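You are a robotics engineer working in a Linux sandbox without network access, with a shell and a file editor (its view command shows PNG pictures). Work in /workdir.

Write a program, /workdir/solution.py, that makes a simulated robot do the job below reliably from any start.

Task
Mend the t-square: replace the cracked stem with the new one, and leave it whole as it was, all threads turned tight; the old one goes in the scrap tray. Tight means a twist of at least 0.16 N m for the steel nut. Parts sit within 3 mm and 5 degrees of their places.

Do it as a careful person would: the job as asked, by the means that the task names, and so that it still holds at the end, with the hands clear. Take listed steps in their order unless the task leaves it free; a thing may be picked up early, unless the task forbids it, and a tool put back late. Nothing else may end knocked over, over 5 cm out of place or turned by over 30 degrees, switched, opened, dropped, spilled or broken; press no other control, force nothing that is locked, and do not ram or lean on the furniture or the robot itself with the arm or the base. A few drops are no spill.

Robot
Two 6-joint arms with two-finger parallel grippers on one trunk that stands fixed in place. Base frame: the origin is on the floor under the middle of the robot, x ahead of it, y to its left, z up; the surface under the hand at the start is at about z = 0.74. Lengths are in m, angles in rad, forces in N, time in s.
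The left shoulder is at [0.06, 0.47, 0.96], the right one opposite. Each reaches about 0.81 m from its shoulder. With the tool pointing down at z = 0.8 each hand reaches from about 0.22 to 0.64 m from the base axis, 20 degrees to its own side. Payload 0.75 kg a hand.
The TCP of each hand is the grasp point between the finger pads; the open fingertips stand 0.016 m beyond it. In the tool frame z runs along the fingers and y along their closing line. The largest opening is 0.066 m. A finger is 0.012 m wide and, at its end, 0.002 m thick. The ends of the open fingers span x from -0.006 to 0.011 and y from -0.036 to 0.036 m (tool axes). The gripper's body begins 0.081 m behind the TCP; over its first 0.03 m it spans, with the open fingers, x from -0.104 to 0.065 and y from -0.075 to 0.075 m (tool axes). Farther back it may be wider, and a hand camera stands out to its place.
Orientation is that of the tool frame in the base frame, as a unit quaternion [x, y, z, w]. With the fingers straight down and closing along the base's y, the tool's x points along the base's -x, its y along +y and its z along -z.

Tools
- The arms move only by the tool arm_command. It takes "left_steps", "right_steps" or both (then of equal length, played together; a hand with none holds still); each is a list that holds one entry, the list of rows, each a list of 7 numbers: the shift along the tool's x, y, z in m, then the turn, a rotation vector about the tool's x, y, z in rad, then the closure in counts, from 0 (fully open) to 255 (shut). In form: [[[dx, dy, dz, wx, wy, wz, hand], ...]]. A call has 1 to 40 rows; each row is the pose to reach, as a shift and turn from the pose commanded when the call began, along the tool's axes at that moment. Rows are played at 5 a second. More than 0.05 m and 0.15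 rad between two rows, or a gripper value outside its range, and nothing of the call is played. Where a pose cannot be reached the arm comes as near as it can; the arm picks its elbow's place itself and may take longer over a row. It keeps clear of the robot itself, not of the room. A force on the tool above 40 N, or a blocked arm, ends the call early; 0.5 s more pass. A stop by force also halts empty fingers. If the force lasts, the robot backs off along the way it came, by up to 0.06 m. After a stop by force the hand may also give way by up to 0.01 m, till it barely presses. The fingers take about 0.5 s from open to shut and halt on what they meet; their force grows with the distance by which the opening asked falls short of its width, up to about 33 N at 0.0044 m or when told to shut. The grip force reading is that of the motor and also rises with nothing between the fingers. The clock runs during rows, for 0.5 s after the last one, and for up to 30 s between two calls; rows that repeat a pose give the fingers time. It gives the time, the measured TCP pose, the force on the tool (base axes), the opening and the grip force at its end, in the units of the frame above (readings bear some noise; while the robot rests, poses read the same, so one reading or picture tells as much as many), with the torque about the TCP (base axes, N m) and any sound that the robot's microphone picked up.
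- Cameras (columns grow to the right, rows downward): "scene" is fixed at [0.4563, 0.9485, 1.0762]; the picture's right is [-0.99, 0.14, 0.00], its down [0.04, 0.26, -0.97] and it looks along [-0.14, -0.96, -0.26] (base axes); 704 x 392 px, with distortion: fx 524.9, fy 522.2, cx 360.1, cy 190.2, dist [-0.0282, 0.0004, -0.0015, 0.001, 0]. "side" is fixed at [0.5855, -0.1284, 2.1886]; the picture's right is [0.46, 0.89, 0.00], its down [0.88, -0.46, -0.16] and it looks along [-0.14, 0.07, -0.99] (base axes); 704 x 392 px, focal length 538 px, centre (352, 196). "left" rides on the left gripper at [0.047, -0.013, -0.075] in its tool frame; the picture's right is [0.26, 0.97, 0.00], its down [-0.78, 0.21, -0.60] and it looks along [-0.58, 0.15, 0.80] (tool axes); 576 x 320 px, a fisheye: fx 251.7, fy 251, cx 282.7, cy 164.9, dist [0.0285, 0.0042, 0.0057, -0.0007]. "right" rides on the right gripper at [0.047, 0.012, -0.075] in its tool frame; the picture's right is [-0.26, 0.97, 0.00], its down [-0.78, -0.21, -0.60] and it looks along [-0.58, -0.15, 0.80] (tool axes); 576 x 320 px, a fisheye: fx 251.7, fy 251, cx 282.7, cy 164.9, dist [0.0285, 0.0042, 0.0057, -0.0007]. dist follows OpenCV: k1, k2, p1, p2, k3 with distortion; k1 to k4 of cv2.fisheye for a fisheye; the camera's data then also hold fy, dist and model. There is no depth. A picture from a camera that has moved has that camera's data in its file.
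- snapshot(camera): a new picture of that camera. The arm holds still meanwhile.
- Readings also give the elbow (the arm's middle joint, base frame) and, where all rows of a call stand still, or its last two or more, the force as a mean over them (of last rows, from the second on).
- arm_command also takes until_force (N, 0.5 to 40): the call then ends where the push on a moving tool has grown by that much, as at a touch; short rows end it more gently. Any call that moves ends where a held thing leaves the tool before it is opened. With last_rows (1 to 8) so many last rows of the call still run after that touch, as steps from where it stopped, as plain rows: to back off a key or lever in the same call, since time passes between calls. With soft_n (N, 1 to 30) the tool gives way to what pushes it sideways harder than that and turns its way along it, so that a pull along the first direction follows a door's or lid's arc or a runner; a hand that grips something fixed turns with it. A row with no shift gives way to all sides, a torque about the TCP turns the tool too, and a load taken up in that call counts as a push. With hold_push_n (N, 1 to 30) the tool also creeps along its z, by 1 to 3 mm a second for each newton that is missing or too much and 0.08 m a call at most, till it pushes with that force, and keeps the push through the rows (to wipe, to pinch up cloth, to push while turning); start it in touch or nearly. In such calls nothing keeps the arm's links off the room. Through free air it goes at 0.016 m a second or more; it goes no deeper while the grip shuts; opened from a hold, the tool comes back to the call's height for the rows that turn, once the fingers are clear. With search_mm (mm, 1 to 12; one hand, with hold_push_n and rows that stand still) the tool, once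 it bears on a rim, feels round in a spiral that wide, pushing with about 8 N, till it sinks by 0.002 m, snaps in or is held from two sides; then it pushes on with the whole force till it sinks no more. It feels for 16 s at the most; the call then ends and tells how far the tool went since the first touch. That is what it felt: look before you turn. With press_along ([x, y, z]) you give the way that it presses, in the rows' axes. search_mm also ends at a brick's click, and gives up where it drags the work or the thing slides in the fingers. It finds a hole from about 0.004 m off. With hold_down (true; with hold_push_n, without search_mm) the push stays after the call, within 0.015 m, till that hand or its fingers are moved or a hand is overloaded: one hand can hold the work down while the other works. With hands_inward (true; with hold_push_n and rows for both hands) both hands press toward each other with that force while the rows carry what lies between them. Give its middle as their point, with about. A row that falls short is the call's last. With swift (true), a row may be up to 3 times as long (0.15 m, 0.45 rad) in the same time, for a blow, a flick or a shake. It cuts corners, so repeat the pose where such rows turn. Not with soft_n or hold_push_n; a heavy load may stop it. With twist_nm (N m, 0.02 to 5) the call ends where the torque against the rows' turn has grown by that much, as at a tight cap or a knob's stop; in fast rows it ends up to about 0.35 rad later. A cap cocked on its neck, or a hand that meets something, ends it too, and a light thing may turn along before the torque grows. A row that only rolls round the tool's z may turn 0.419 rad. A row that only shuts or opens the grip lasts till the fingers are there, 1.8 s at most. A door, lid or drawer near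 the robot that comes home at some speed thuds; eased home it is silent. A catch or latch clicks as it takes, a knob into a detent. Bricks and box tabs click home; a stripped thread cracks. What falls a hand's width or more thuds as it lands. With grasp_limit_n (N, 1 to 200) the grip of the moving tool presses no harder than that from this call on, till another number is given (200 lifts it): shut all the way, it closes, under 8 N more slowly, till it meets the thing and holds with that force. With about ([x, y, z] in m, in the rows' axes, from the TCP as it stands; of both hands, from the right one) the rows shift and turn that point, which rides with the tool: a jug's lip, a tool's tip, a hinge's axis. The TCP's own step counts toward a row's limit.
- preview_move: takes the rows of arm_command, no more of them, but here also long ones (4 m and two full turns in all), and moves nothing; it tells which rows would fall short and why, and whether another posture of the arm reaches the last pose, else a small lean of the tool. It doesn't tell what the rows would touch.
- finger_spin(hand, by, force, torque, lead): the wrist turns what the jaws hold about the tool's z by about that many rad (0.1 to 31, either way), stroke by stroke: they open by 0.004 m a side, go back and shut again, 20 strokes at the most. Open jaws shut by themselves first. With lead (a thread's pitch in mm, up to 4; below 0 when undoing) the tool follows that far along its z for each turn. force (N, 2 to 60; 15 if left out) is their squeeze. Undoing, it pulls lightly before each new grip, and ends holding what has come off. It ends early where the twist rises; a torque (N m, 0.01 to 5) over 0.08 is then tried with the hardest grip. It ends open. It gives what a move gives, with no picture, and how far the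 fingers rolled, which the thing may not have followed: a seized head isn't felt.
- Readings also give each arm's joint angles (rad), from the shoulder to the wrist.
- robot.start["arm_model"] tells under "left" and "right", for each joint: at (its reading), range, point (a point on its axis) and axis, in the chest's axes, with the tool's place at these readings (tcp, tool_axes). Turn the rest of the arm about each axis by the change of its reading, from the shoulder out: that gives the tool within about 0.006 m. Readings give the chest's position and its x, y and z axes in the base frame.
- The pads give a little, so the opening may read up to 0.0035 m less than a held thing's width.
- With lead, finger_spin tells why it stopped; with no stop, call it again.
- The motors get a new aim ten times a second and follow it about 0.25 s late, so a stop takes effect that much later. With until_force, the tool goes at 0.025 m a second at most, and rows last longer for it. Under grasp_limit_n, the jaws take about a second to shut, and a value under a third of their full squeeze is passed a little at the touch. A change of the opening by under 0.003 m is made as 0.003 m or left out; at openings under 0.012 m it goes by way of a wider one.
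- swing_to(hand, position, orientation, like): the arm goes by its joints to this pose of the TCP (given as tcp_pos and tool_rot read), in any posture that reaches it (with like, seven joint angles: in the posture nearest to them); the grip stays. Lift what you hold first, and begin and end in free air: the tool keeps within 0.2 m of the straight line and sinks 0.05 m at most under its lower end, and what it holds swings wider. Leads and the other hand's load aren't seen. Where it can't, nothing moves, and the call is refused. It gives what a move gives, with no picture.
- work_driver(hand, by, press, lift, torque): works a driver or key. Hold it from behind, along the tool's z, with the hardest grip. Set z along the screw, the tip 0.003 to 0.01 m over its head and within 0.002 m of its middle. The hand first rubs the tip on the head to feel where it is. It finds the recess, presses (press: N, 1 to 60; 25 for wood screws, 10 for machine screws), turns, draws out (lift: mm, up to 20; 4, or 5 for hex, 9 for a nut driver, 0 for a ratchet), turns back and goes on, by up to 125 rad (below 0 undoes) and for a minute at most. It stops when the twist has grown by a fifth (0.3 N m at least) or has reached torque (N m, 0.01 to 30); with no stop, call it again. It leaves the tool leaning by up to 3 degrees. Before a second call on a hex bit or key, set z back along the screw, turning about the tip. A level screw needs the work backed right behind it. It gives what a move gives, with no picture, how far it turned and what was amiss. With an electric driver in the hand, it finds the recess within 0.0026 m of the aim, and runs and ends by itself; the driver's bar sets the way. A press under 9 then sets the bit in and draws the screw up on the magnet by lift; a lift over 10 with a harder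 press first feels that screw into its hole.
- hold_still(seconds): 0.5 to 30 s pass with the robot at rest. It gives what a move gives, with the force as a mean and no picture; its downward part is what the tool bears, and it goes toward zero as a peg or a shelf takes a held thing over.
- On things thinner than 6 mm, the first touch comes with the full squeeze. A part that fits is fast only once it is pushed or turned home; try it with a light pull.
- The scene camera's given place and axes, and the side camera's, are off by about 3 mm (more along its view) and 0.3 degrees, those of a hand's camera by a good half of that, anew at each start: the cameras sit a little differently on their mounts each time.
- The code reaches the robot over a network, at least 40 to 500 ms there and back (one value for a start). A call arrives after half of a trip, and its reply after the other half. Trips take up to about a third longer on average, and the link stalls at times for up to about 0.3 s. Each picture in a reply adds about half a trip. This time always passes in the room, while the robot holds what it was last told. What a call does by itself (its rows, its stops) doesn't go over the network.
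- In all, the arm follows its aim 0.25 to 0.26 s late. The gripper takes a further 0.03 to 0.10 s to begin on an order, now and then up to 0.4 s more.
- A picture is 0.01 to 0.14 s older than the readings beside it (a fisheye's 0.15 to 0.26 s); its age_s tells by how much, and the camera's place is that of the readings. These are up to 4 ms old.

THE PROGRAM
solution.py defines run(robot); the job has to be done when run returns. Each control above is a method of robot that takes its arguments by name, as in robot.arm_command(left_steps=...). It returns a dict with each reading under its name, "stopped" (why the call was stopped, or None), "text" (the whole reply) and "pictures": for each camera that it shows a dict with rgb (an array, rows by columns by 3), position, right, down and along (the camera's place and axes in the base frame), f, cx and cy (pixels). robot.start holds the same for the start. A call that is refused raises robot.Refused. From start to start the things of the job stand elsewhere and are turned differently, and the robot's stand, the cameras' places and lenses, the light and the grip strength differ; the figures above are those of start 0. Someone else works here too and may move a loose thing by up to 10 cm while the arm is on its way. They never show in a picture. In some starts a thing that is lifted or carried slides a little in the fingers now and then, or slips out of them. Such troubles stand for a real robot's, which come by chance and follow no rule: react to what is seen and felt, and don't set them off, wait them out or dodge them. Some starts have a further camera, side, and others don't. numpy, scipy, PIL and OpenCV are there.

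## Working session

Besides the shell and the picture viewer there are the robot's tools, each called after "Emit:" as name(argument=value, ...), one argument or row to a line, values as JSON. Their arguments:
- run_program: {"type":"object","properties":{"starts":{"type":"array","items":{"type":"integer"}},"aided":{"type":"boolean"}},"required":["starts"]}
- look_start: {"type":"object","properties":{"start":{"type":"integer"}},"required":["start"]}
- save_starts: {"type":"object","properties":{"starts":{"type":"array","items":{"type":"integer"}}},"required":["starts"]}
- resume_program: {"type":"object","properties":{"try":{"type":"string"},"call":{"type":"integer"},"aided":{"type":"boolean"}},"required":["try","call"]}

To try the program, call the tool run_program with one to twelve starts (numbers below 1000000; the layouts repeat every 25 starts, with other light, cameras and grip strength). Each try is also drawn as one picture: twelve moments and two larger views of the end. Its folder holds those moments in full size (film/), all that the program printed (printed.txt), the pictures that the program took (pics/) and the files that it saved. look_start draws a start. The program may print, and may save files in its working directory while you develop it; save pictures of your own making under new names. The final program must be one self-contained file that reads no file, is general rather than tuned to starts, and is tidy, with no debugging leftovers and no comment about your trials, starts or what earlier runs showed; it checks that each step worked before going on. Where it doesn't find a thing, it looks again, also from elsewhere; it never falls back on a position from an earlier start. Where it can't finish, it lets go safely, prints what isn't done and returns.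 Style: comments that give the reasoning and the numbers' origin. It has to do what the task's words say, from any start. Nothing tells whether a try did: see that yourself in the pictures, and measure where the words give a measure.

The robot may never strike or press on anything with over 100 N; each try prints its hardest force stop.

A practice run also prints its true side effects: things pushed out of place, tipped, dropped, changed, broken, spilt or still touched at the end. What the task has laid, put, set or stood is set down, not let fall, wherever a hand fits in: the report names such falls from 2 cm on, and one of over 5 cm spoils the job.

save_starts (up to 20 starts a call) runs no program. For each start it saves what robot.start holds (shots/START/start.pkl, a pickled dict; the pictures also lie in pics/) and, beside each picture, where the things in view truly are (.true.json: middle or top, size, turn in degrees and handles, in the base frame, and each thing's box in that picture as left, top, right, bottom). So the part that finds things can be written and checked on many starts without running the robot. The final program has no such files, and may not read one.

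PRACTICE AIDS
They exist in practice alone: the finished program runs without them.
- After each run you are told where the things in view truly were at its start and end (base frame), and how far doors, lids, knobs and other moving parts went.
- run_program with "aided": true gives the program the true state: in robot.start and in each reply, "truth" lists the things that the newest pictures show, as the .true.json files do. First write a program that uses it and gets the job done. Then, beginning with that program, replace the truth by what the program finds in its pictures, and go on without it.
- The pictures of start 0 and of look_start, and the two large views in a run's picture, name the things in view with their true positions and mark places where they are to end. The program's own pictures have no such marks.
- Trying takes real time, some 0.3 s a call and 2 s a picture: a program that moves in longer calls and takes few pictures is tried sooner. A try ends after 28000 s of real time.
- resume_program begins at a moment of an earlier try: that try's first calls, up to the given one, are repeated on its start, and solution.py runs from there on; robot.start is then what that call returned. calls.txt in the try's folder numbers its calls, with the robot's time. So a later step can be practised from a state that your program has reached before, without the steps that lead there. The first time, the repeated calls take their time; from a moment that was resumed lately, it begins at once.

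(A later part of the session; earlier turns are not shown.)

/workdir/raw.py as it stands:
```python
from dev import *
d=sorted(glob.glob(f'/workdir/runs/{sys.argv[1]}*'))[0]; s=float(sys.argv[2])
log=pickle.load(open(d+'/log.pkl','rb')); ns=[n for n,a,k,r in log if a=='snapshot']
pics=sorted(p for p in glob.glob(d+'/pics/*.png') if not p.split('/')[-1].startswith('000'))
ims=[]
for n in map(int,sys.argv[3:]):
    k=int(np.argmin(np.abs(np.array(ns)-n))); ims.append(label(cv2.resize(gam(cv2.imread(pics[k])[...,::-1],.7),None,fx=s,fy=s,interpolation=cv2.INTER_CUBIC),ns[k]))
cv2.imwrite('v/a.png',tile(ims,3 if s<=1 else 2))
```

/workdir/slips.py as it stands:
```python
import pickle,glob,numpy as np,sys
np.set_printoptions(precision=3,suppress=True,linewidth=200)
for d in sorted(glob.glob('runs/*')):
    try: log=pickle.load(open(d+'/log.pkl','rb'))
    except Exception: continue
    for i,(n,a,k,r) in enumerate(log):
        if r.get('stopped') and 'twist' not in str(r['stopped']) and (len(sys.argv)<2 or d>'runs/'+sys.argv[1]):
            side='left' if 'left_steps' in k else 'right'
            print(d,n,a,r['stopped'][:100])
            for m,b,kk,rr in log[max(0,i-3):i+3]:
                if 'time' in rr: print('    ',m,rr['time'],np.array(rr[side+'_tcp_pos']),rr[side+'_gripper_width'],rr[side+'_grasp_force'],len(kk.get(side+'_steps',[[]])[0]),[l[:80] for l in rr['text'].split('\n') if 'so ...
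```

```bash
cd /workdir && sed -i 's/    for i,(n,a,k,r) in enumerate(log):/    if not log or len(log[0])!=4: continue\n    for i,(n,a,k,r) in enumerate(log):/' slips.py && python3 slips.py 015 | cut -c1-200
```

```text
runs/015_start10 254 arm_command stopped in row 2 (left hand): the force on the tool passed its limit at 40 N (the readings are from 
     251 410.7 [0.397 0.249 0.801] 0.039 0.1 2 [] 
     253 413.4 [0.399 0.247 0.773] 0.0393 1.1 7 [] 
     254 414.7 [0.401 0.246 0.773] 0.039 0.0 2 [] stopped in row 2 (left hand): 
     255 415.8 [0.401 0.246 0.773] 0.039 0.7 2 [] 
     256 416.9 [0.401 0.245 0.773] 0.039 0.6 2 [] 
runs/015_start10 257 arm_command stopped in row 2 (left hand): the force on the tool passed its limit at 48 N (the readings are from 
     254 414.7 [0.401 0.246 0.773] 0.039 0.0 2 [] stopped in row 2 (left hand): 
     255 415.8 [0.401 0.246 0.773] 0.039 0.7 2 [] 
     256 416.9 [0.401 0.245 0.773] 0.039 0.6 2 [] 
     257 417.9 [0.402 0.245 0.773] 0.039 0.0 2 [] stopped in row 2 (left hand): 
     258 419.1 [0.402 0.245 0.773] 0.039 0.3 2 [] 
     259 420.2 [0.402 0.245 0.773] 0.039 0.1 2 [] 
runs/015_start10 260 arm_command stopped in row 2 (left hand): the force on the tool passed its limit at 44 N (the readings are from 
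     257 417.9 [0.402 0.245 0.773] 0.039 0.0 2 [] stopped in row 2 (left hand): 
     258 419.1 [0.402 0.245 0.773] 0.039 0.3 2 [] 
     259 420.2 [0.402 0.245 0.773] 0.039 0.1 2 [] 
     260 421.3 [0.403 0.245 0.773] 0.039 0.2 2 [] stopped in row 2 (left hand): 
     261 422.5 [0.403 0.245 0.773] 0.0387 0.0 2 [] 
     262 423.9 [0.406 0.248 0.774] 0.0 25.4 2 [] 
runs/015_start10 269 arm_command stopped in row 2 (left hand): the force on the tool passed its limit at 44 N (the readings are from 
     267 430.4 [0.405 0.243 0.772] 0.0395 1.4 5 [] 
     268 431.5 [0.406 0.242 0.772] 0.0395 2.0 2 [] 
     269 432.6 [0.407 0.242 0.772] 0.039 0.1 2 [] stopped in row 2 (left hand): 
     270 433.8 [0.407 0.242 0.772] 0.0393 0.5 2 [] 
     271 435.1 [0.407 0.242 0.772] 0.039 0.0 2 [] stopped in row 2 (left hand): 
runs/015_start10 271 arm_command stopped in row 2 (left hand): the force on the tool passed its limit at 44 N (the readings are from 
     268 431.5 [0.406 0.242 0.772] 0.0395 2.0 2 [] 
     269 432.6 [0.407 0.242 0.772] 0.039 0.1 2 [] stopped in row 2 (left hand): 
     270 433.8 [0.407 0.242 0.772] 0.0393 0.5 2 [] 
     271 435.1 [0.407 0.242 0.772] 0.039 0.0 2 [] stopped in row 2 (left hand): 
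     272 436.2 [0.408 0.242 0.772] 0.039 0.8 2 [] 
     273 437.4 [0.408 0.241 0.772] 0.0395 0.6 2 [] 
runs/015_start10 274 arm_command stopped in row 2 (left hand): the force on the tool passed its limit at 42 N (the readings are from 
     271 435.1 [0.407 0.242 0.772] 0.039 0.0 2 [] stopped in row 2 (left hand): 
     272 436.2 [0.408 0.242 0.772] 0.039 0.8 2 [] 
     273 437.4 [0.408 0.241 0.772] 0.0395 0.6 2 [] 
     274 438.6 [0.408 0.241 0.772] 0.039 0.0 2 [] stopped in row 2 (left hand): 
     275 439.8 [0.409 0.241 0.772] 0.0393 0.7 2 [] 
     276 441.1 [0.412 0.243 0.773] 0.0 24.8 2 [] 
runs/015_start11 351 arm_command stopped in row 15 (left hand): the torque grew by the amount asked; the commanded pose is now the me
     349 523.4 [0.491 0.141 0.801] 0.0355 0.0 2 [] 
     350 524.6 [0.489 0.14  0.801] 0.0214 33.4 2 [] 
     351 528.5 [0.489 0.141 0.8  ] 0.0214 32.9 29 [] stopped in row 15 (left hand):
     352 529.4 [0.488 0.141 0.8  ] 0.0214 32.9 1 [] 
     353 530.2 [0.488 0.141 0.8  ] 0.0214 32.9 1 [] 
runs/015_start11 456 arm_command stopped in row 21 (left hand): the torque grew by the amount asked; the commanded pose is now the me
     453 673.2 [0.554 0.148 0.802] 0.0355 0.1 2 [] 
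     454 674.2 [0.552 0.149 0.798] 0.0355 0.0 2 [] 
     455 675.4 [0.552 0.149 0.798] 0.0216 33.1 2 [] 
     456 681.1 [0.552 0.148 0.797] 0.0216 33.1 29 [] stopped in row 21 (left hand):
     457 681.9 [0.552 0.148 0.797] 0.0216 32.9 1 [] 
     458 682.7 [0.552 0.148 0.797] 0.0216 33.6 1 [] 
runs/015_start11 478 arm_command stopped in row 2 (left hand): the torque grew by the amount asked; the commanded pose is now the mea
     475 699.7 [0.553 0.149 0.799] 0.0355 0.0 2 [] 
     476 700.7 [0.554 0.148 0.799] 0.0355 0.0 2 [] 
     477 702.0 [0.553 0.148 0.798] 0.0218 33.2 2 [] 
     478 702.9 [0.554 0.148 0.798] 0.0218 32.9 29 [] stopped in row 2 (left hand): 
     479 703.7 [0.553 0.148 0.798] 0.0218 32.7 1 [] 
     480 704.5 [0.554 0.148 0.798] 0.0221 33.4 1 [] 
runs/015_start2 340 arm_command stopped in row 17 (left hand): the torque grew by the amount asked; the commanded pose is now the me
     337 567.9 [0.442 0.086 0.799] 0.0346 0.0 2 [] 
     338 569.2 [0.442 0.086 0.798] 0.0346 0.1 2 [] 
     339 570.6 [0.442 0.086 0.798] 0.0215 30.4 2 [] 
     340 574.6 [0.442 0.086 0.797] 0.0215 30.5 29 [] stopped in row 17 (left hand):
     341 575.6 [0.442 0.086 0.797] 0.0215 30.1 1 [] 
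     342 576.7 [0.442 0.086 0.797] 0.0215 30.3 1 [] 
runs/015_start2 418 arm_command stopped in row 17 (left hand): the torque grew by the amount asked; the commanded pose is now the me
     415 703.0 [0.487 0.13  0.799] 0.035 0.0 2 [] 
     416 704.2 [0.486 0.13  0.799] 0.035 0.1 2 [] 
     417 705.7 [0.487 0.13  0.799] 0.0219 30.6 2 [] 
     418 709.8 [0.487 0.13  0.799] 0.0217 29.7 29 [] stopped in row 17 (left hand):
     419 710.9 [0.487 0.13  0.799] 0.0215 29.7 1 [] 
     420 711.9 [0.487 0.13  0.799] 0.0215 30.1 1 [] 
runs/015_start3 258 arm_command stopped in row 2 (left hand): the force on the tool passed its limit at 41 N (the readings are from 
     255 426.2 [0.408 0.266 0.799] 0.0389 0.0 2 [] 
     257 428.8 [0.415 0.26  0.772] 0.0398 2.9 6 [] 
     258 430.4 [0.416 0.26  0.773] 0.0391 0.1 2 [] stopped in row 2 (left hand): 
     259 431.5 [0.416 0.26  0.772] 0.0392 1.0 2 [] 
     260 432.7 [0.417 0.26  0.772] 0.0389 0.1 2 [] 
runs/015_start3 261 arm_command stopped in row 2 (left hand): the force on the tool passed its limit at 43 N (the readings are from 
     258 430.4 [0.416 0.26  0.773] 0.0391 0.1 2 [] stopped in row 2 (left hand): 
     259 431.5 [0.416 0.26  0.772] 0.0392 1.0 2 [] 
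     260 432.7 [0.417 0.26  0.772] 0.0389 0.1 2 [] 
     261 433.9 [0.417 0.26  0.773] 0.0391 0.2 2 [] stopped in row 2 (left hand): 
     262 435.1 [0.417 0.261 0.772] 0.0389 0.0 2 [] 
     263 436.6 [0.417 0.261 0.772] 0.0391 0.2 2 [] stopped in row 2 (left hand): 
runs/015_start3 263 arm_command stopped in row 2 (left hand): the force on the tool passed its limit at 42 N (the readings are from 
     260 432.7 [0.417 0.26  0.772] 0.0389 0.1 2 [] 
     261 433.9 [0.417 0.26  0.773] 0.0391 0.2 2 [] stopped in row 2 (left hand): 
     262 435.1 [0.417 0.261 0.772] 0.0389 0.0 2 [] 
     263 436.6 [0.417 0.261 0.772] 0.0391 0.2 2 [] stopped in row 2 (left hand): 
     264 437.8 [0.417 0.261 0.772] 0.0391 0.2 2 [] 
     265 439.0 [0.417 0.261 0.772] 0.0391 0.0 2 [] 
runs/015_start3 266 arm_command stopped in row 1 (left hand): the force on the tool passed its limit at 50 N (the readings are from 
     263 436.6 [0.417 0.261 0.772] 0.0391 0.2 2 [] stopped in row 2 (left hand): 
     264 437.8 [0.417 0.261 0.772] 0.0391 0.2 2 [] 
     265 439.0 [0.417 0.261 0.772] 0.0391 0.0 2 [] 
     266 440.0 [0.422 0.265 0.773] 0.016 0.0 2 [] stopped in row 1 (left hand): 
     267 441.5 [0.422 0.265 0.773] 0.0391 0.0 2 [] 
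     268 443.4 [0.41  0.265 0.794] 0.0391 0.0 6 [] 
runs/015_start7 391 arm_command stopped in row 17 (left hand): the torque grew by the amount asked; the commanded pose is now the me
     388 664.0 [0.527 0.23  0.8  ] 0.0349 0.1 2 [] 
     389 665.3 [0.527 0.23  0.8  ] 0.0349 0.0 2 [] 
     390 666.8 [0.527 0.23  0.8  ] 0.0219 32.8 2 [] 
     391 672.6 [0.528 0.229 0.8  ] 0.0215 33.1 29 [] stopped in row 17 (left hand):
     392 673.6 [0.528 0.23  0.8  ] 0.0215 32.5 1 [] 
     393 674.8 [0.527 0.23  0.8  ] 0.0215 33.2 1 [] 
runs/015_start7 403 arm_command stopped in row 2 (left hand): the force on the tool passed its limit at 40 N (the readings are from 
     400 685.2 [0.553 0.362 0.775] 0.0382 0.1 6 [] 
     401 686.4 [0.557 0.363 0.774] 0.0379 0.2 2 [] 
     402 687.7 [0.557 0.363 0.774] 0.0382 0.3 2 [] 
     403 689.1 [0.558 0.363 0.774] 0.0384 0.0 2 [] stopped in row 2 (left hand): 
     404 690.3 [0.558 0.364 0.775] 0.0385 0.9 2 [] 
     405 691.6 [0.558 0.364 0.774] 0.0387 0.9 2 [] 
runs/015_start7 408 arm_command stopped in row 1 (left hand): the force on the tool passed its limit at 40 N (the readings are from 
     405 691.6 [0.558 0.364 0.774] 0.0387 0.9 2 [] 
     406 692.8 [0.557 0.364 0.774] 0.0389 1.6 2 [] 
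     407 694.2 [0.557 0.364 0.774] 0.0389 1.2 2 [] 
     408 695.0 [0.558 0.364 0.774] 0.0384 0.0 2 [] stopped in row 1 (left hand): 
     409 696.5 [0.558 0.363 0.776] 0.0 23.6 2 [] 
     410 697.9 [0.558 0.363 0.776] 0.0379 0.1 2 [] 
runs/015_start7 417 arm_command stopped in row 2 (left hand): the force on the tool passed its limit at 41 N (the readings are from 
     414 703.0 [0.552 0.367 0.773] 0.0382 0.3 5 [] 
     415 704.3 [0.552 0.367 0.773] 0.0384 0.9 2 [] 
     416 705.6 [0.553 0.367 0.773] 0.0384 1.3 2 [] 
     417 707.0 [0.554 0.367 0.773] 0.0382 0.7 2 [] stopped in row 2 (left hand): 
     418 708.2 [0.554 0.367 0.773] 0.0381 0.1 2 [] 
     419 709.4 [0.554 0.367 0.773] 0.0382 1.0 2 [] 
runs/015_start7 421 arm_command stopped in row 2 (left hand): the force on the tool passed its limit at 41 N (the readings are from 
     418 708.2 [0.554 0.367 0.773] 0.0381 0.1 2 [] 
     419 709.4 [0.554 0.367 0.773] 0.0382 1.0 2 [] 
     420 710.6 [0.554 0.367 0.772] 0.0382 0.5 2 [] 
     421 712.0 [0.555 0.366 0.773] 0.0382 1.4 2 [] stopped in row 2 (left hand): 
     422 713.3 [0.554 0.366 0.773] 0.0381 0.5 2 [] 
     423 714.7 [0.552 0.366 0.767] 0.0 24.6 2 [] 
runs/017_start51 357 arm_command stopped in row 17 (left hand): the torque grew by the amount asked; the commanded pose is now the me
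     354 536.7 [0.377 0.208 0.798] 0.0505 0.1 2 [] 
     355 537.7 [0.377 0.208 0.798] 0.0505 0.1 2 [] 
     356 539.2 [0.377 0.207 0.798] 0.0217 19.9 2 [] 
     357 543.2 [0.376 0.207 0.798] 0.0217 19.8 29 [] stopped in row 17 (left hand):
     358 544.1 [0.377 0.208 0.798] 0.0216 20.1 1 [] 
     359 545.2 [0.377 0.208 0.798] 0.0217 19.6 1 [] 
runs/017_start51 378 arm_command stopped in row 2 (left hand): the torque grew by the amount asked; the commanded pose is now the mea
     375 560.5 [0.378 0.206 0.797] 0.0505 0.0 2 [] 
     376 561.6 [0.378 0.206 0.797] 0.0505 0.1 2 [] 
     377 562.8 [0.378 0.206 0.797] 0.0217 20.6 2 [] 
     378 563.8 [0.378 0.205 0.798] 0.0217 20.0 29 [] stopped in row 2 (left hand): 
     379 564.6 [0.378 0.205 0.798] 0.0216 19.8 1 [] 
     380 565.4 [0.378 0.205 0.798] 0.0217 19.9 1 [] 
runs/017_start51 398 arm_command stopped in row 2 (left hand): the torque grew by the amount asked; the commanded pose is now the mea
     395 578.2 [0.377 0.207 0.798] 0.0512 0.1 2 [] 
     396 579.2 [0.376 0.207 0.798] 0.0512 0.2 2 [] 
     397 581.0 [0.376 0.208 0.798] 0.0217 19.8 2 [] 
     398 582.0 [0.376 0.208 0.798] 0.0219 19.6 29 [] stopped in row 2 (left hand): 
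     399 582.8 [0.376 0.208 0.798] 0.0219 19.7 1 [] 
     400 583.6 [0.376 0.208 0.798] 0.0221 20.4 1 [] 
runs/017_start51 542 arm_command stopped in row 10 (left hand): the torque grew by the amount asked; the commanded pose is now the me
     540 817.4 [0.447 0.186 0.799] 0.0507 0.0 2 [] 
     541 819.1 [0.448 0.186 0.799] 0.0217 20.0 2 [] 
     542 822.2 [0.447 0.186 0.799] 0.0217 20.3 29 [] stopped in row 10 (left hand):
     543 823.0 [0.447 0.186 0.799] 0.0217 19.8 1 [] 
     544 823.8 [0.447 0.186 0.798] 0.0217 19.6 1 [] 
runs/017_start51 563 arm_command stopped in row 3 (left hand): the torque grew by the amount asked; the commanded pose is now the mea
     560 838.6 [0.45  0.185 0.799] 0.0512 0.1 2 [] 
     561 839.7 [0.448 0.185 0.798] 0.0512 0.0 2 [] 
     562 840.9 [0.448 0.186 0.799] 0.0219 19.7 2 [] 
     563 842.0 [0.448 0.187 0.799] 0.0217 20.2 29 [] stopped in row 3 (left hand): 
     564 842.8 [0.448 0.186 0.799] 0.0217 20.1 1 [] 
     565 843.7 [0.448 0.186 0.799] 0.0217 19.7 1 [] 
runs/017_start51 591 arm_command stopped in row 3 (left hand): the torque grew by the amount asked; the commanded pose is now the mea
     588 869.3 [0.447 0.186 0.799] 0.0513 0.1 2 [] 
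     589 870.3 [0.448 0.185 0.8  ] 0.0513 0.1 2 [] 
     590 872.0 [0.448 0.185 0.801] 0.0221 19.5 2 [] 
     591 873.3 [0.448 0.185 0.801] 0.0217 19.4 29 [] stopped in row 3 (left hand): 
     592 874.1 [0.448 0.185 0.801] 0.0217 19.3 1 [] 
     593 874.9 [0.448 0.185 0.801] 0.0217 19.5 1 [] 
runs/017_start51 602 arm_command stopped in row 1 (left hand): the held thing left the tool; the commanded pose is now the measured o
     599 879.8 [0.447 0.182 0.801] 0.0213 18.9 1 [] 
     600 880.6 [0.447 0.182 0.801] 0.0215 18.6 1 [] 
     601 881.7 [0.446 0.178 0.802] 0.0161 17.7 1 [] 
     602 883.0 [0.442 0.173 0.802] 0.0 14.7 1 [] stopped in row 1 (left hand): 
     603 884.2 [0.443 0.174 0.802] 0.03 0.0 2 [] 
     604 885.7 [0.443 0.175 0.827] 0.03 0.1 4 [] 
runs/017_start51 612 arm_command stopped in row 3 (left hand): the torque grew by the amount asked; the commanded pose is now the mea
     609 896.1 [0.448 0.186 0.802] 0.051 0.0 5 [] 
     611 897.8 [0.448 0.185 0.801] 0.0222 19.6 2 [] 
     612 899.1 [0.448 0.185 0.801] 0.0217 19.8 29 [] stopped in row 3 (left hand): 
     613 899.9 [0.448 0.184 0.801] 0.0217 20.1 1 [] 
     614 900.7 [0.448 0.184 0.801] 0.0217 20.4 1 [] 
runs/017_start51 621 arm_command stopped in row 1 (left hand): the held thing left the tool; the commanded pose is now the measured o
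     618 904.0 [0.447 0.183 0.801] 0.021 20.1 1 [] 
     619 904.8 [0.447 0.182 0.802] 0.0208 20.0 1 [] 
     620 905.6 [0.447 0.181 0.801] 0.021 20.0 1 [] 
     621 907.2 [0.445 0.174 0.803] 0.0 13.2 1 [] stopped in row 1 (left hand): 
     622 908.5 [0.445 0.175 0.803] 0.03 0.1 2 [] 
     623 909.9 [0.445 0.176 0.827] 0.03 0.1 4 [] 
runs/017_start51 632 arm_command stopped in row 3 (left hand): the torque grew by the amount asked; the commanded pose is now the mea
     630 922.0 [0.447 0.186 0.801] 0.051 0.0 2 [] 
     631 923.2 [0.448 0.186 0.801] 0.0222 20.4 2 [] 
     632 924.4 [0.448 0.185 0.801] 0.0217 20.4 29 [] stopped in row 3 (left hand): 
     633 925.3 [0.448 0.185 0.801] 0.0217 19.9 1 [] 
     634 926.1 [0.448 0.185 0.801] 0.0217 19.8 1 [] 
runs/017_start51 642 arm_command stopped in row 1 (left hand): the held thing left the tool; the commanded pose is now the measured o
     639 930.2 [0.447 0.182 0.801] 0.0211 20.5 1 [] 
     640 931.0 [0.447 0.182 0.801] 0.0211 19.9 1 [] 
     641 931.8 [0.447 0.182 0.801] 0.0211 20.1 1 [] 
     642 933.4 [0.443 0.173 0.801] 0.0 16.2 1 [] stopped in row 1 (left hand): 
     643 937.6 [0.338 0.29  0.943] 0.0 15.4 18 [] 
     644 939.0 [0.339 0.291 0.943] 0.066 0.0 2 [] 
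runs/017_start54 420 arm_command stopped in row 18 (left hand): the torque grew by the amount asked; the commanded pose is now the me
     417 729.6 [0.405 0.067 0.8  ] 0.0515 0.0 2 [] 
     418 730.9 [0.404 0.066 0.8  ] 0.0515 0.1 2 [] 
     419 732.8 [0.403 0.066 0.8  ] 0.0216 30.2 2 [] 
     420 737.2 [0.403 0.066 0.8  ] 0.0216 30.3 29 [] stopped in row 18 (left hand):
< truncated lines 216-233 >
...5 0.006 0.788] 0.0381 4.2 2 [] 
     356 613.7 [0.395 0.006 0.788] 0.0384 4.5 2 [] 
     357 614.9 [0.395 0.007 0.788] 0.0367 0.0 2 [] stopped in row 2 (left hand): 
runs/022_start51 320 arm_command stopped in row 9 (left hand): the torque grew by the amount asked; the commanded pose is now the mea
     318 506.6 [0.377 0.208 0.801] 0.0428 0.0 2 [] 
     319 508.0 [0.377 0.207 0.801] 0.0219 20.0 3 [] 
     320 511.5 [0.377 0.207 0.801] 0.0217 19.6 29 [] stopped in row 9 (left hand): 
     321 512.9 [0.377 0.207 0.801] 0.0428 0.1 3 [] 
     322 514.1 [0.377 0.208 0.801] 0.0428 0.2 3 [] 
runs/022_start51 438 arm_command stopped in row 3 (left hand): the torque grew by the amount asked; the commanded pose is now the mea
     435 680.8 [0.441 0.198 0.802] 0.0428 0.1 2 [] 
     436 681.8 [0.441 0.198 0.802] 0.0428 0.1 2 [] 
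     437 683.2 [0.441 0.199 0.802] 0.0217 20.0 3 [] 
     438 684.6 [0.441 0.198 0.803] 0.0217 19.9 29 [] stopped in row 3 (left hand): 
     439 686.0 [0.441 0.198 0.803] 0.0426 0.0 3 [] 
     440 687.8 [0.44  0.199 0.802] 0.0426 0.1 6 [] 
runs/022_start56 217 arm_command stopped in row 6 (right hand): the held thing left the tool; the commanded pose is now the measured 
     214 380.1 [ 0.373 -0.253  0.773] 0.043 33.1 3 [] 
     215 382.3 [ 0.373 -0.253  0.814] 0.043 33.0 7 [] 
     217 385.4 [ 0.384 -0.211  0.822] 0.0 24.3 17 [] stopped in row 6 (right hand):
     218 386.8 [ 0.384 -0.211  0.822] 0.0 23.9 3 [] 
     219 388.4 [ 0.385 -0.212  0.822] 0.03 0.1 3 [] 
runs/022_start56 374 arm_command stopped in row 15 (left hand): the torque grew by the amount asked; the commanded pose is now the me
     371 642.3 [0.485 0.19  0.801] 0.0434 0.0 2 [] 
     372 643.5 [0.485 0.191 0.802] 0.0434 0.1 2 [] 
     373 645.1 [0.485 0.19  0.802] 0.0215 33.4 3 [] 
     374 648.9 [0.485 0.19  0.802] 0.0214 33.1 29 [] stopped in row 15 (left hand):
     375 650.5 [0.484 0.19  0.802] 0.0434 0.0 3 [] 
     376 651.6 [0.484 0.191 0.802] 0.0434 0.0 1 [] 
runs/022_start56 473 arm_command stopped in row 4 (left hand): the torque grew by the amount asked; the commanded pose is now the mea
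     470 806.5 [0.55  0.2   0.801] 0.0434 0.2 2 [] 
     471 807.8 [0.55  0.2   0.801] 0.0434 0.1 2 [] 
     472 809.4 [0.548 0.198 0.801] 0.0214 33.1 3 [] 
     473 810.8 [0.548 0.198 0.801] 0.0214 32.9 29 [] stopped in row 4 (left hand): 
     474 812.5 [0.548 0.199 0.801] 0.0434 0.1 3 [] 
     475 814.5 [0.548 0.199 0.801] 0.0434 0.1 6 [] 
runs/024_start100 201 arm_command stopped in row 7 (right hand): the held thing left the tool; the commanded pose is now the measured 
     198 344.2 [ 0.348 -0.347  0.772] 0.059 0.1 3 [] 
     199 345.3 [ 0.348 -0.347  0.772] 0.059 0.1 2 [] 
     200 347.3 [ 0.348 -0.347  0.772] 0.0428 33.2 3 [] 
     201 349.7 [ 0.348 -0.348  0.814] 0.0 25.0 7 [] stopped in row 7 (right hand):
     202 351.0 [ 0.348 -0.348  0.814] 0.0 25.4 3 [] 
     203 352.4 [ 0.347 -0.348  0.814] 0.03 0.1 3 [] 
runs/024_start100 369 arm_command stopped in row 3 (left hand): the torque grew by the amount asked; the commanded pose is now the mea
     367 618.5 [0.359 0.153 0.802] 0.0435 0.0 2 [] 
     368 620.0 [0.359 0.152 0.802] 0.0214 32.6 3 [] 
     369 621.3 [0.358 0.152 0.802] 0.0214 32.9 29 [] stopped in row 3 (left hand): 
     370 622.8 [0.358 0.152 0.802] 0.0435 0.1 3 [] 
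     371 624.7 [0.358 0.152 0.802] 0.0435 0.0 6 [] 
runs/024_start100 472 arm_command stopped in row 8 (left hand): the torque grew by the amount asked; the commanded pose is now the mea
     470 774.0 [0.423 0.145 0.803] 0.0435 0.1 2 [] 
     471 775.5 [0.423 0.145 0.803] 0.0214 33.0 3 [] 
     472 777.7 [0.423 0.145 0.803] 0.0214 33.3 29 [] stopped in row 8 (left hand): 
     473 779.2 [0.422 0.145 0.803] 0.0435 0.0 3 [] 
     474 780.7 [0.423 0.145 0.803] 0.0435 0.2 4 [] 
runs/024_start102 335 arm_command stopped in row 3 (left hand): the torque grew by the amount asked; the commanded pose is now the mea
     332 551.7 [0.442 0.087 0.799] 0.0429 0.1 2 [] 
     333 552.8 [0.441 0.086 0.799] 0.0429 0.1 2 [] 
     334 554.2 [0.442 0.086 0.799] 0.022 32.2 3 [] 
     335 555.5 [0.442 0.086 0.799] 0.0215 31.8 29 [] stopped in row 3 (left hand): 
     336 557.0 [0.442 0.086 0.799] 0.0435 0.1 3 [] 
     337 558.8 [0.441 0.087 0.799] 0.0435 0.0 6 [] 
runs/024_start102 428 arm_command stopped in row 3 (left hand): the torque grew by the amount asked; the commanded pose is now the mea
     425 693.6 [0.486 0.131 0.8  ] 0.0426 0.0 2 [] 
     426 694.6 [0.486 0.131 0.8  ] 0.0426 0.0 2 [] 
     427 696.1 [0.486 0.131 0.801] 0.0215 31.7 3 [] 
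     428 697.4 [0.486 0.131 0.801] 0.0215 31.7 29 [] stopped in row 3 (left hand): 
     429 698.8 [0.486 0.131 0.801] 0.0426 0.1 3 [] 
     430 700.7 [0.486 0.131 0.8  ] 0.0426 0.1 6 [] 
runs/024_start103 329 arm_command stopped in row 3 (left hand): the torque grew by the amount asked; the commanded pose is now the mea
     326 564.0 [0.32  0.144 0.801] 0.0426 0.1 2 [] 
     327 565.1 [0.32  0.144 0.801] 0.0426 0.2 2 [] 
     328 566.6 [0.32  0.143 0.802] 0.0214 32.5 3 [] 
     329 568.0 [0.32  0.143 0.802] 0.0218 32.9 29 [] stopped in row 3 (left hand): 
     330 569.5 [0.32  0.143 0.802] 0.0426 0.0 3 [] 
     331 571.5 [0.32  0.143 0.802] 0.0426 0.0 6 [] 
runs/024_start103 413 arm_command stopped in row 3 (left hand): the torque grew by the amount asked; the commanded pose is now the mea
     410 708.6 [0.382 0.153 0.802] 0.0426 0.0 2 [] 
     411 709.7 [0.382 0.153 0.802] 0.0426 0.2 2 [] 
     412 711.2 [0.383 0.153 0.802] 0.0218 32.8 3 [] 
     413 712.5 [0.383 0.154 0.803] 0.0214 33.1 29 [] stopped in row 3 (left hand): 
     414 714.0 [0.383 0.154 0.802] 0.0435 0.1 3 [] 
     415 716.1 [0.383 0.154 0.802] 0.0435 0.1 6 [] 
runs/024_start104 360 arm_command stopped in row 3 (left hand): the torque grew by the amount asked; the commanded pose is now the mea
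     357 622.1 [0.404 0.064 0.802] 0.0426 0.0 2 [] 
     358 623.3 [0.404 0.064 0.802] 0.0426 0.0 2 [] 
     359 624.8 [0.403 0.063 0.802] 0.0214 32.4 3 [] 
     360 626.5 [0.403 0.064 0.802] 0.0214 33.2 29 [] stopped in row 3 (left hand): 
     361 628.0 [0.404 0.064 0.802] 0.0435 0.1 3 [] 
     362 630.0 [0.403 0.065 0.801] 0.0435 0.0 6 [] 
runs/024_start104 446 arm_command stopped in row 3 (left hand): the torque grew by the amount asked; the commanded pose is now the mea
     443 767.2 [0.469 0.063 0.804] 0.0435 0.0 2 [] 
     444 768.4 [0.468 0.063 0.801] 0.0435 0.0 2 [] 
     445 769.9 [0.468 0.063 0.804] 0.0214 33.2 3 [] 
     446 771.3 [0.468 0.062 0.804] 0.0214 33.5 29 [] stopped in row 3 (left hand): 
     447 772.9 [0.468 0.063 0.804] 0.0435 0.0 3 [] 
     448 774.8 [0.468 0.063 0.805] 0.0435 0.1 6 [] 
runs/024_start104 478 arm_command stopped in row 2 (left hand): the torque grew by the amount asked; the commanded pose is now the mea
     476 806.5 [0.468 0.064 0.8  ] 0.0426 0.1 2 [] 
     477 808.0 [0.467 0.064 0.799] 0.0214 32.9 3 [] 
     478 809.1 [0.467 0.064 0.799] 0.0216 32.7 29 [] stopped in row 2 (left hand): 
     479 810.7 [0.467 0.064 0.798] 0.0435 0.1 3 [] 
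     480 811.8 [0.467 0.064 0.801] 0.0435 0.0 2 [] 
runs/024_start105 376 arm_command stopped in row 3 (left hand): the torque grew by the amount asked; the commanded pose is now the mea
     373 647.3 [0.449 0.177 0.804] 0.0427 0.0 2 [] 
     374 648.4 [0.449 0.179 0.803] 0.0427 0.1 2 [] 
     375 649.9 [0.448 0.179 0.803] 0.0218 21.2 3 [] 
     376 651.2 [0.449 0.178 0.803] 0.0218 21.2 29 [] stopped in row 3 (left hand): 
     377 652.7 [0.448 0.178 0.803] 0.0427 0.0 3 [] 
     378 654.6 [0.448 0.179 0.803] 0.0427 0.1 6 [] 
runs/024_start105 565 arm_command stopped in row 6 (left hand): the torque grew by the amount asked; the commanded pose is now the mea
     563 913.7 [0.513 0.18  0.805] 0.0427 0.1 2 [] 
     564 915.2 [0.513 0.18  0.805] 0.0216 20.8 3 [] 
     565 917.0 [0.513 0.18  0.806] 0.0218 21.0 29 [] stopped in row 6 (left hand): 
     566 918.5 [0.513 0.18  0.806] 0.0427 0.1 3 [] 
     567 920.2 [0.513 0.18  0.805] 0.0427 0.1 5 [] 
runs/024_start107 354 arm_command stopped in row 16 (left hand): the torque grew by the amount asked; the commanded pose is now the me
     351 649.3 [0.502 0.229 0.798] 0.0426 0.1 2 [] 
     352 650.6 [0.503 0.229 0.798] 0.0426 0.3 2 [] 
     353 652.8 [0.504 0.229 0.798] 0.0216 32.6 3 [] 
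     354 657.7 [0.505 0.228 0.798] 0.0216 32.7 29 [] stopped in row 16 (left hand):
     355 659.4 [0.505 0.228 0.798] 0.0426 0.0 3 [] 
     356 660.6 [0.505 0.227 0.8  ] 0.0426 0.0 2 [] 
runs/024_start107 453 arm_command stopped in row 6 (left hand): the torque grew by the amount asked; the commanded pose is now the mea
     450 835.5 [0.568 0.229 0.802] 0.0426 0.1 2 [] 
     451 836.8 [0.568 0.229 0.802] 0.0426 0.0 2 [] 
     452 838.4 [0.568 0.229 0.802] 0.0216 32.9 3 [] 
     453 840.3 [0.568 0.23  0.802] 0.0214 33.0 29 [] stopped in row 6 (left hand): 
     454 842.0 [0.568 0.23  0.802] 0.0434 0.0 3 [] 
     455 843.9 [0.567 0.23  0.802] 0.0434 0.1 5 [] 
runs/024_start108 339 arm_command stopped in row 3 (left hand): the torque grew by the amount asked; the commanded pose is now the mea
     336 678.5 [0.476 0.178 0.803] 0.0436 0.1 2 [] 
     337 679.9 [0.475 0.179 0.801] 0.0436 0.0 2 [] 
     338 681.7 [0.474 0.177 0.801] 0.0216 33.2 3 [] 
     339 683.4 [0.474 0.178 0.801] 0.0212 32.7 29 [] stopped in row 3 (left hand): 
     340 685.2 [0.474 0.178 0.801] 0.0432 0.0 3 [] 
     341 687.5 [0.474 0.178 0.801] 0.0432 0.0 6 [] 
runs/024_start108 431 arm_command stopped in row 3 (left hand): the torque grew by the amount asked; the commanded pose is now the mea
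     429 863.3 [0.533 0.204 0.802] 0.0424 0.0 2 [] 
     430 865.1 [0.533 0.204 0.803] 0.0216 33.6 3 [] 
     431 866.8 [0.533 0.204 0.803] 0.0212 32.3 29 [] stopped in row 3 (left hand): 
     432 868.5 [0.533 0.204 0.803] 0.0432 0.2 3 [] 
     433 870.9 [0.532 0.204 0.803] 0.0432 0.0 6 [] 
runs/024_start109 328 arm_command stopped in row 3 (left hand): the torque grew by the amount asked; the commanded pose is now the mea
     325 519.3 [0.497 0.206 0.803] 0.0426 0.1 2 [] 
     326 520.3 [0.498 0.206 0.802] 0.0426 0.2 2 [] 
     327 521.7 [0.497 0.205 0.802] 0.0216 27.8 3 [] 
     328 522.9 [0.497 0.205 0.802] 0.0214 27.5 29 [] stopped in row 3 (left hand): 
     329 524.3 [0.497 0.205 0.802] 0.0435 0.1 3 [] 
     330 526.1 [0.497 0.205 0.802] 0.0435 0.0 6 [] 
runs/024_start109 424 arm_command stopped in row 3 (left hand): the torque grew by the amount asked; the commanded pose is now the mea
     421 658.1 [0.56  0.191 0.801] 0.0426 0.1 2 [] 
     422 659.3 [0.558 0.192 0.8  ] 0.0426 0.1 2 [] 
     423 660.7 [0.557 0.192 0.8  ] 0.0218 27.5 3 [] 
     424 661.9 [0.557 0.192 0.8  ] 0.0216 27.7 29 [] stopped in row 3 (left hand): 
     425 663.3 [0.556 0.193 0.8  ] 0.0426 0.1 3 [] 
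     426 665.0 [0.557 0.192 0.8  ] 0.0426 0.1 6 [] 
runs/024_start110 155 arm_command stopped in row 5 (left hand): the held thing left the tool; the commanded pose is now the measured o
     152 303.7 [0.455 0.095 0.794] 0.0385 0.0 2 [] 
     153 305.0 [0.455 0.095 0.794] 0.0385 0.1 2 [] 
     154 306.6 [0.455 0.095 0.796] 0.0229 26.0 3 [] 
     155 309.0 [0.456 0.094 0.824] 0.0 19.9 5 [] stopped in row 5 (left hand): 
     156 310.5 [0.456 0.094 0.825] 0.0 19.5 3 [] 
     157 312.2 [0.455 0.094 0.824] 0.03 0.0 3 [] 
runs/024_start111 372 arm_command stopped in row 3 (left hand): the torque grew by the amount asked; the commanded pose is now the mea
     370 578.0 [0.488 0.14  0.801] 0.0426 0.2 2 [] 
     371 579.4 [0.488 0.141 0.8  ] 0.0218 24.6 3 [] 
     372 580.6 [0.489 0.14  0.8  ] 0.0218 24.0 29 [] stopped in row 3 (left hand): 
     373 582.0 [0.489 0.14  0.8  ] 0.0426 0.1 3 [] 
     374 583.7 [0.489 0.14  0.8  ] 0.0426 0.1 6 [] 
runs/024_start111 501 arm_command stopped in row 3 (left hand): the torque grew by the amount asked; the commanded pose is now the mea
     498 747.3 [0.551 0.149 0.8  ] 0.0426 0.1 2 [] 
     499 748.3 [0.551 0.149 0.8  ] 0.0426 0.0 2 [] 
     500 749.7 [0.551 0.149 0.801] 0.0218 24.2 3 [] 
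     501 750.9 [0.552 0.15  0.799] 0.0218 24.2 29 [] stopped in row 3 (left hand): 
     502 752.3 [0.552 0.15  0.8  ] 0.0426 0.1 3 [] 
     503 753.2 [0.553 0.149 0.803] 0.0426 0.1 2 [] 
runs/024_start111 565 arm_command stopped in row 2 (left hand): the torque grew by the amount asked; the commanded pose is now the mea
     562 808.2 [0.551 0.148 0.799] 0.0432 0.1 2 [] 
     563 809.2 [0.55  0.148 0.799] 0.0432 0.0 2 [] 
     564 810.5 [0.553 0.147 0.801] 0.0218 24.1 3 [] 
     565 811.5 [0.553 0.146 0.801] 0.0218 24.0 29 [] stopped in row 2 (left hand): 
     566 812.8 [0.553 0.147 0.802] 0.0435 0.0 3 [] 
     567 814.8 [0.552 0.147 0.803] 0.0435 0.0 7 [] 
runs/024_start111 620 arm_command stopped in row 3 (left hand): the torque grew by the amount asked; the commanded pose is now the mea
     618 861.4 [0.552 0.148 0.801] 0.0426 0.1 2 [] 
     619 862.8 [0.553 0.147 0.801] 0.0218 24.3 3 [] 
     620 863.8 [0.553 0.147 0.801] 0.0218 24.2 29 [] stopped in row 3 (left hand): 
     621 865.4 [0.553 0.147 0.801] 0.0426 0.0 3 [] 
     622 867.5 [0.553 0.147 0.799] 0.0426 0.1 7 [] 
runs/024_start111 664 arm_command stopped in row 3 (left hand): the torque grew by the amount asked; the commanded pose is now the mea
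     661 905.0 [0.551 0.148 0.803] 0.0429 0.2 2 [] 
     662 906.0 [0.551 0.148 0.803] 0.0429 0.0 2 [] 
     663 907.4 [0.551 0.149 0.802] 0.0221 24.2 3 [] 
     664 908.5 [0.551 0.15  0.802] 0.0218 23.6 29 [] stopped in row 3 (left hand): 
     665 909.9 [0.551 0.15  0.802] 0.0426 0.0 3 [] 
     666 911.8 [0.552 0.149 0.806] 0.0426 0.0 7 [] 
runs/024_start112 144 arm_command stopped in row 1 (left hand): the held thing left the tool; the commanded pose is now the measured o
     141 263.4 [0.545 0.191 0.808] 0.0219 25.0 15 [] 
     142 264.7 [0.546 0.19  0.823] 0.0084 0.1 3 [] 
     144 266.2 [0.546 0.19  0.823] 0.0 18.4 3 [] stopped in row 1 (left hand): 
     145 267.4 [0.546 0.19  0.823] 0.0 18.4 3 [] 
     146 269.0 [0.546 0.19  0.823] 0.03 0.2 3 [] 
runs/024_start116 332 arm_command stopped in row 3 (left hand): the torque grew by the amount asked; the commanded pose is now the mea
     329 532.9 [0.393 0.122 0.801] 0.0425 0.0 2 [] 
     330 534.0 [0.393 0.122 0.801] 0.0425 0.2 2 [] 
     331 535.5 [0.393 0.122 0.801] 0.0214 33.3 3 [] 
     332 536.8 [0.392 0.122 0.801] 0.0214 33.2 29 [] stopped in row 3 (left hand): 
     333 538.2 [0.393 0.122 0.801] 0.0434 0.1 3 [] 
     334 540.2 [0.392 0.123 0.801] 0.0434 0.1 6 [] 
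runs/024_start116 433 arm_command stopped in row 6 (left hand): the torque grew by the amount asked; the commanded pose is now the mea
     431 687.2 [0.455 0.123 0.802] 0.0434 0.1 2 [] 
     432 688.7 [0.455 0.123 0.802] 0.0217 33.3 3 [] 
     433 690.4 [0.455 0.123 0.802] 0.0214 33.1 29 [] stopped in row 6 (left hand): 
     434 691.9 [0.454 0.123 0.802] 0.0434 0.0 3 [] 
     435 693.5 [0.455 0.123 0.802] 0.0434 0.0 5 [] 
```

```bash
cd /workdir && cp -r parts parts_v3 && cat t_long.py && cat mt.py && cat dev.py | head -80
```

```text
from mt import *
ims=[]; t=time.time(); n=0; tried=0
for m in matches(*sys.argv[1:]):
    if m['name'] not in('setting jig','scrap tray','spare stem board','new stem','cracked stem'): continue
    if m['run'].endswith('66') and m['n']>320 : continue
    V,S,e=edges_of(m); a=fit(e,m['T'],m['cov']); n+=1
    if a.support<0.4 or a.endwise>0.6: continue
    tried+=1
    b=fit_long(e,m['T'],m['cov'])
    d=step_of(inverse(a.T)@b.T)
    print(m['run'],m['n'],m['name'][:9],m['by'][:16],'%.2f %.2f %d'%(a.support,a.endwise,a.count),*(['-> %.2f %.2f %d'%(b.support,b.endwise,b.count),d[:3]*1e3,d[3:]/DEG] if np.abs(d).max()>1e-9 else []))
print(n,tried,time.time()-t)
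from dev import *
import scipy.linalg
def shp(s): return globals()[s] if isinstance(s,str) else Group([(shp(a),T) for a,T in s])
_v={}
def view_of(m):
    f=m['file']
    if f not in _v:
        _v.clear(); _v[f]=View(dict(json.load(open(f[:-3]+'json')),rgb=cv2.imread(f)[...,::-1]))
    V=_v[f]; V.hidden=np.unpackbits(m['hidden']).reshape(V.height,V.width).astype(np.float32); return V
def matches(*runs):
    for r in runs:
        for d in sorted(glob.glob(f'/workdir/runs/{r}*/matches.pkl')):
            for m in pickle.load(open(d,'rb')): m['run']=d.split('/')[-2]; yield m
def edges_of(m):
    V=view_of(m); S=shp(m['shape']); O=[(shp(s),T) for s,T in m['others']]
    return V,S,(lambda T:visible_edges(V,S,T,O,V.hidden))
def refit(m):
    V,S,e=edges_of(m); return V,fit(e,m['T'],m['cov'])
import glob,pickle,json,sys,time
def load_parts(upto='99'):
    g=globals()
    for f in sorted(glob.glob('/workdir/parts/*.py')):
        if f.split('/')[-1][:2]<=upto: exec(compile(open(f).read(),f,'exec'),g)
load_parts()
np.set_printoptions(precision=2,suppress=True,linewidth=200)
def tool_of(r,side): return pose(r[side+'_tcp_pos'],Rotation.from_quat(r[side+'_tool_rot']).as_matrix())
def gam(rgb,g=0.6): return np.ascontiguousarray((255*(np.asarray(rgb)[...,::-1]/255.)**g).astype(np.uint8))
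def tile(ims,cols):
    h=max(i.shape[0] for i in ims); w=max(i.shape[1] for i in ims)
    M=np.zeros(((len(ims)+cols-1)//cols*h,cols*w,3),np.uint8)
    for k,i in enumerate(ims): M[k//cols*h:k//cols*h+i.shape[0],k%cols*w:k%cols*w+i.shape[1]]=i
    return M
def start_truth(s):
    th={}
    for f in glob.glob(f'/workdir/shots/{s}/pics/*.true.json'):
        for t in json.load(open(f))['things']:
            if 'centre' in t: th[t['name']]=t
    return th
def rectify(V,T,z,x0,x1,y0,y1,s=5,g=0.5,grid=10):
    X,Y=np.meshgrid(np.arange(x0,x1,1/s),np.arange(y1,y0,-1/s))
    P=np.stack([X,Y,np.full_like(X,z)],-1)*MM
    im=gam(V.sample(V.rgb,V.project(apply(T,P))),g)
    for x in range(int(np.ceil(x0/grid))*grid,x1,grid):
        for y in range(int(np.ceil(y0/grid))*grid,y1,grid):
            cv2.circle(im,(int((x-x0)*s),int((y1-y)*s)),1,(255,255,0),-1)
        if x%20==0: cv2.putText(im,str(x),(int((x-x0)*s)-8,12),0,.4,(255,0,255))
    for y in range(int(np.ceil(y0/grid))*grid,y1,grid):
        if y%20==0: cv2.putText(im,str(y),(0,int((y1-y)*s)+4),0,.4,(255,0,255))
    return im
def draw(V,fs,s=1.6):
    im=cv2.resize(gam(V.rgb),None,fx=s,fy=s,interpolation=cv2.INTER_CUBIC)
    for f in (fs if isinstance(fs,list) else [fs]):
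      if f.count:
        for p,ok in zip(f.edges.pixels,f.found): cv2.circle(im,tuple(((p+.5)*s*16-8).astype(int)),14,(0,255,0) if ok else (0,0,255),-1,cv2.LINE_AA,4)
    return im
def keeps(d):
    out={}
    for n,name,rgb,att,mount,opening,T,*e in pickle.load(open(sorted(glob.glob(f'/workdir/runs/{d}*/keep.pkl'))[0],'rb')):
        if n not in out:
            V=View.__new__(View); V.__dict__.update(att); V.rgb=rgb.astype(np.float32); V.log=np.log(cv2.GaussianBlur(V.rgb,(0,0),0.6)+6); V.fits=[]; out[n]=V
        V=out[n]; V.mount,V.opening,V.T,V.name=mount,opening,T,name; V.fits.append((name,T,e[0] if e else None))
    return out
def label(im,t): cv2.putText(im,str(t),(3,14),0,.5,(0,255,255),1); return im
def shown(V,s=1.0,g=.7):
    im=cv2.resize(gam(V.rgb,g),None,fx=s,fy=s,interpolation=cv2.INTER_CUBIC)
    for k,(name,T,e) in enumerate(V.fits):
        if e is not None:
            for p,ok in zip(*e): cv2.circle(im,tuple(((p+.5)*s*16-8).astype(int)),12,[(0,255,0),(255,255,0),(255,128,0)][k%3] if ok else (0,0,255),-1,cv2.LINE_AA,4)
    return im
def note(*a): pass
def keep(*a): pass
```

```bash
cd /workdir && grep -v "^\[[0-9]*\] spot" runs/024_start112/notes.txt | awk -F'[][]' '$2>=142 && $2<=160' | cut -c1-170; grep "spot" runs/024_start112/notes.txt | awk -F'[][]' '$2<=152' | awk '$0~/nut/' | cut -c1-120 | head -30; python3 raw.py 024_start112 1.5 143 149 151 153
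```

```text
[143] look setting jig 0.76 e0.65 201/290  [ 0.26 -0.03  0.2 ] [ 0.05 -0.11  0.34] off [-1.46  0.98 -2.33  4.11  2.28  0.59]
[143] SETBACK the second nut has slipped in the fingers
[144] TEXT arm_command stopped in row 1 (left hand): the held thing left the tool; the commanded pose is now the measured one
[144] SETBACK the left arm did not get there (stopped in row 1 (left hand): the held thing left the tool; the commanded pose is now the measured one)
[149] look setting jig 0.84 e0.74 314/382  [-1.11  0.19  0.5 ] [-0.31  0.26 -0.23] off [-1.57  1.09 -2.63  4.14  2.87  0.28]
[151] look setting jig 0.69 e0.66 194/288  [ 2.82  1.23 -0.63] [ 0.4  -0.11 -0.21] off [-1.42  0.46 -1.28  3.96  1.78  0.71]
[153] look setting jig 0.84 e0.75 217/272  [-1.18 -0.5  -0.3 ] [ 0.14 -0.09  0.17] off [-1.43 -0.11 -0.12  3.92  1.03  1.  ]
[155] look setting jig 0.45 e0.67 104/220  [0. 0. 0.] [0. 0. 0.] off [-1.43 -0.11 -0.12  3.92  1.03  1.  ]
[157] look setting jig 0.82 e0.72 230/296  [-0.08 -0.38  0.21] [ 0.25  0.02 -0.11] off [-1.33 -0.37  0.34  3.71  0.67  1.03]
[159] look setting jig 0.76 e0.67 238/307  [0.15 0.99 1.42] [0.11 0.05 0.14] off [-1.32 -0.33 -0.03  3.58  0.96  1.28]
[149] spot second nut [0.59 0.22 0.77] 0 0.43 e0.44 16 0.027999999999999983 0.021999999900032208
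[149] spot second nut [0.52 0.18 0.78] -0 0.25 e0.26 6 0.039999999999999994 0.040999999900051876
[149] spot second nut [0.48 0.12 0.77] 0 0.18 e0.19 7 0.02599999999999998 0.02673277979445743
[149] spot second nut [0.52 0.21 0.75] 0 0.30 e0.31 8 0.01399999999999997 0.03299999990002789
[149] spot second nut [0.69 0.15 0.74] -0 0.24 e0.30 14 -4.163336342344337e-17 0.0
[149] spot second nut [0.63 0.19 0.73] -0 0.33 e0.33 17 -4.163336342344337e-17 0.0
[149] spot second nut [0.51 0.26 0.74] 0 0.38 e0.39 16 -4.163336342344337e-17 0.0
[149] spot second nut [0.5  0.24 0.74] 0 0.26 e0.25 7 -4.163336342344337e-17 0.0
[149] spot second nut [0.57 0.2  0.79] -0 0.18 e0.19 8 0.039999999999999994 0.02729999990003762
[149] spot second nut [0.61 0.42 0.75] 0 0.53 e0.51 8 0.003999999999999962 0.003999999900017315
[149] spot second nut [0.52 0.17 0.77] 0 0.36 e0.37 13 0.03199999999999999 0.040999999900037665
[149] spot second nut [0.61 0.39 0.74] 0 0.20 e0.17 12 0.003999999999999962 0.003999999900017315
[151] spot second nut [0.58 0.13 0.75] 0 0.97 e0.95 56 0.01399999999999997 0.01399999990002243
[151] spot second nut [0.56 0.2  0.78] -0 0.36 e0.34 16 0.039999999999999994 0.040999999900037665
[151] spot second nut [0.58 0.19 0.77] 0 0.41 e0.44 12 0.027999999999999983 0.02729999990002341
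[151] spot second nut [0.61 0.28 0.74] -0 0.30 e0.29 8 0.003999999999999962 0.003999999900017315
[151] spot second nut [0.68 0.22 0.74] 0 0.35 e0.34 21 -4.163336342344337e-17 0.0
[151] spot second nut [0.76 0.17 0.74] 0 0.30 e0.29 18 -4.163336342344337e-17 0.0
[151] spot second nut [0.57 0.27 0.74] 0 0.34 e0.34 11 -4.163336342344337e-17 0.003999999900003104
[151] spot second nut [0.61 0.42 0.75] 0 0.69 e0.59 9 0.003999999999999962 0.003999999900017315
[151] spot second nut [0.68 0.22 0.74] 0 0.25 e0.29 15 -4.163336342344337e-17 0.0
[151] spot second nut [0.58 0.27 0.74] 0 0.31 e0.30 15 -4.163336342344337e-17 0.0
[151] spot second nut [0.62 0.13 0.75] 2 0.00 e0.00 0 0.01399999999999997 0.01399999990002243
[151] spot second nut [0.61 0.39 0.75] -0 0.39 e0.34 23 0.003999999999999962 0.003999999900017315
```

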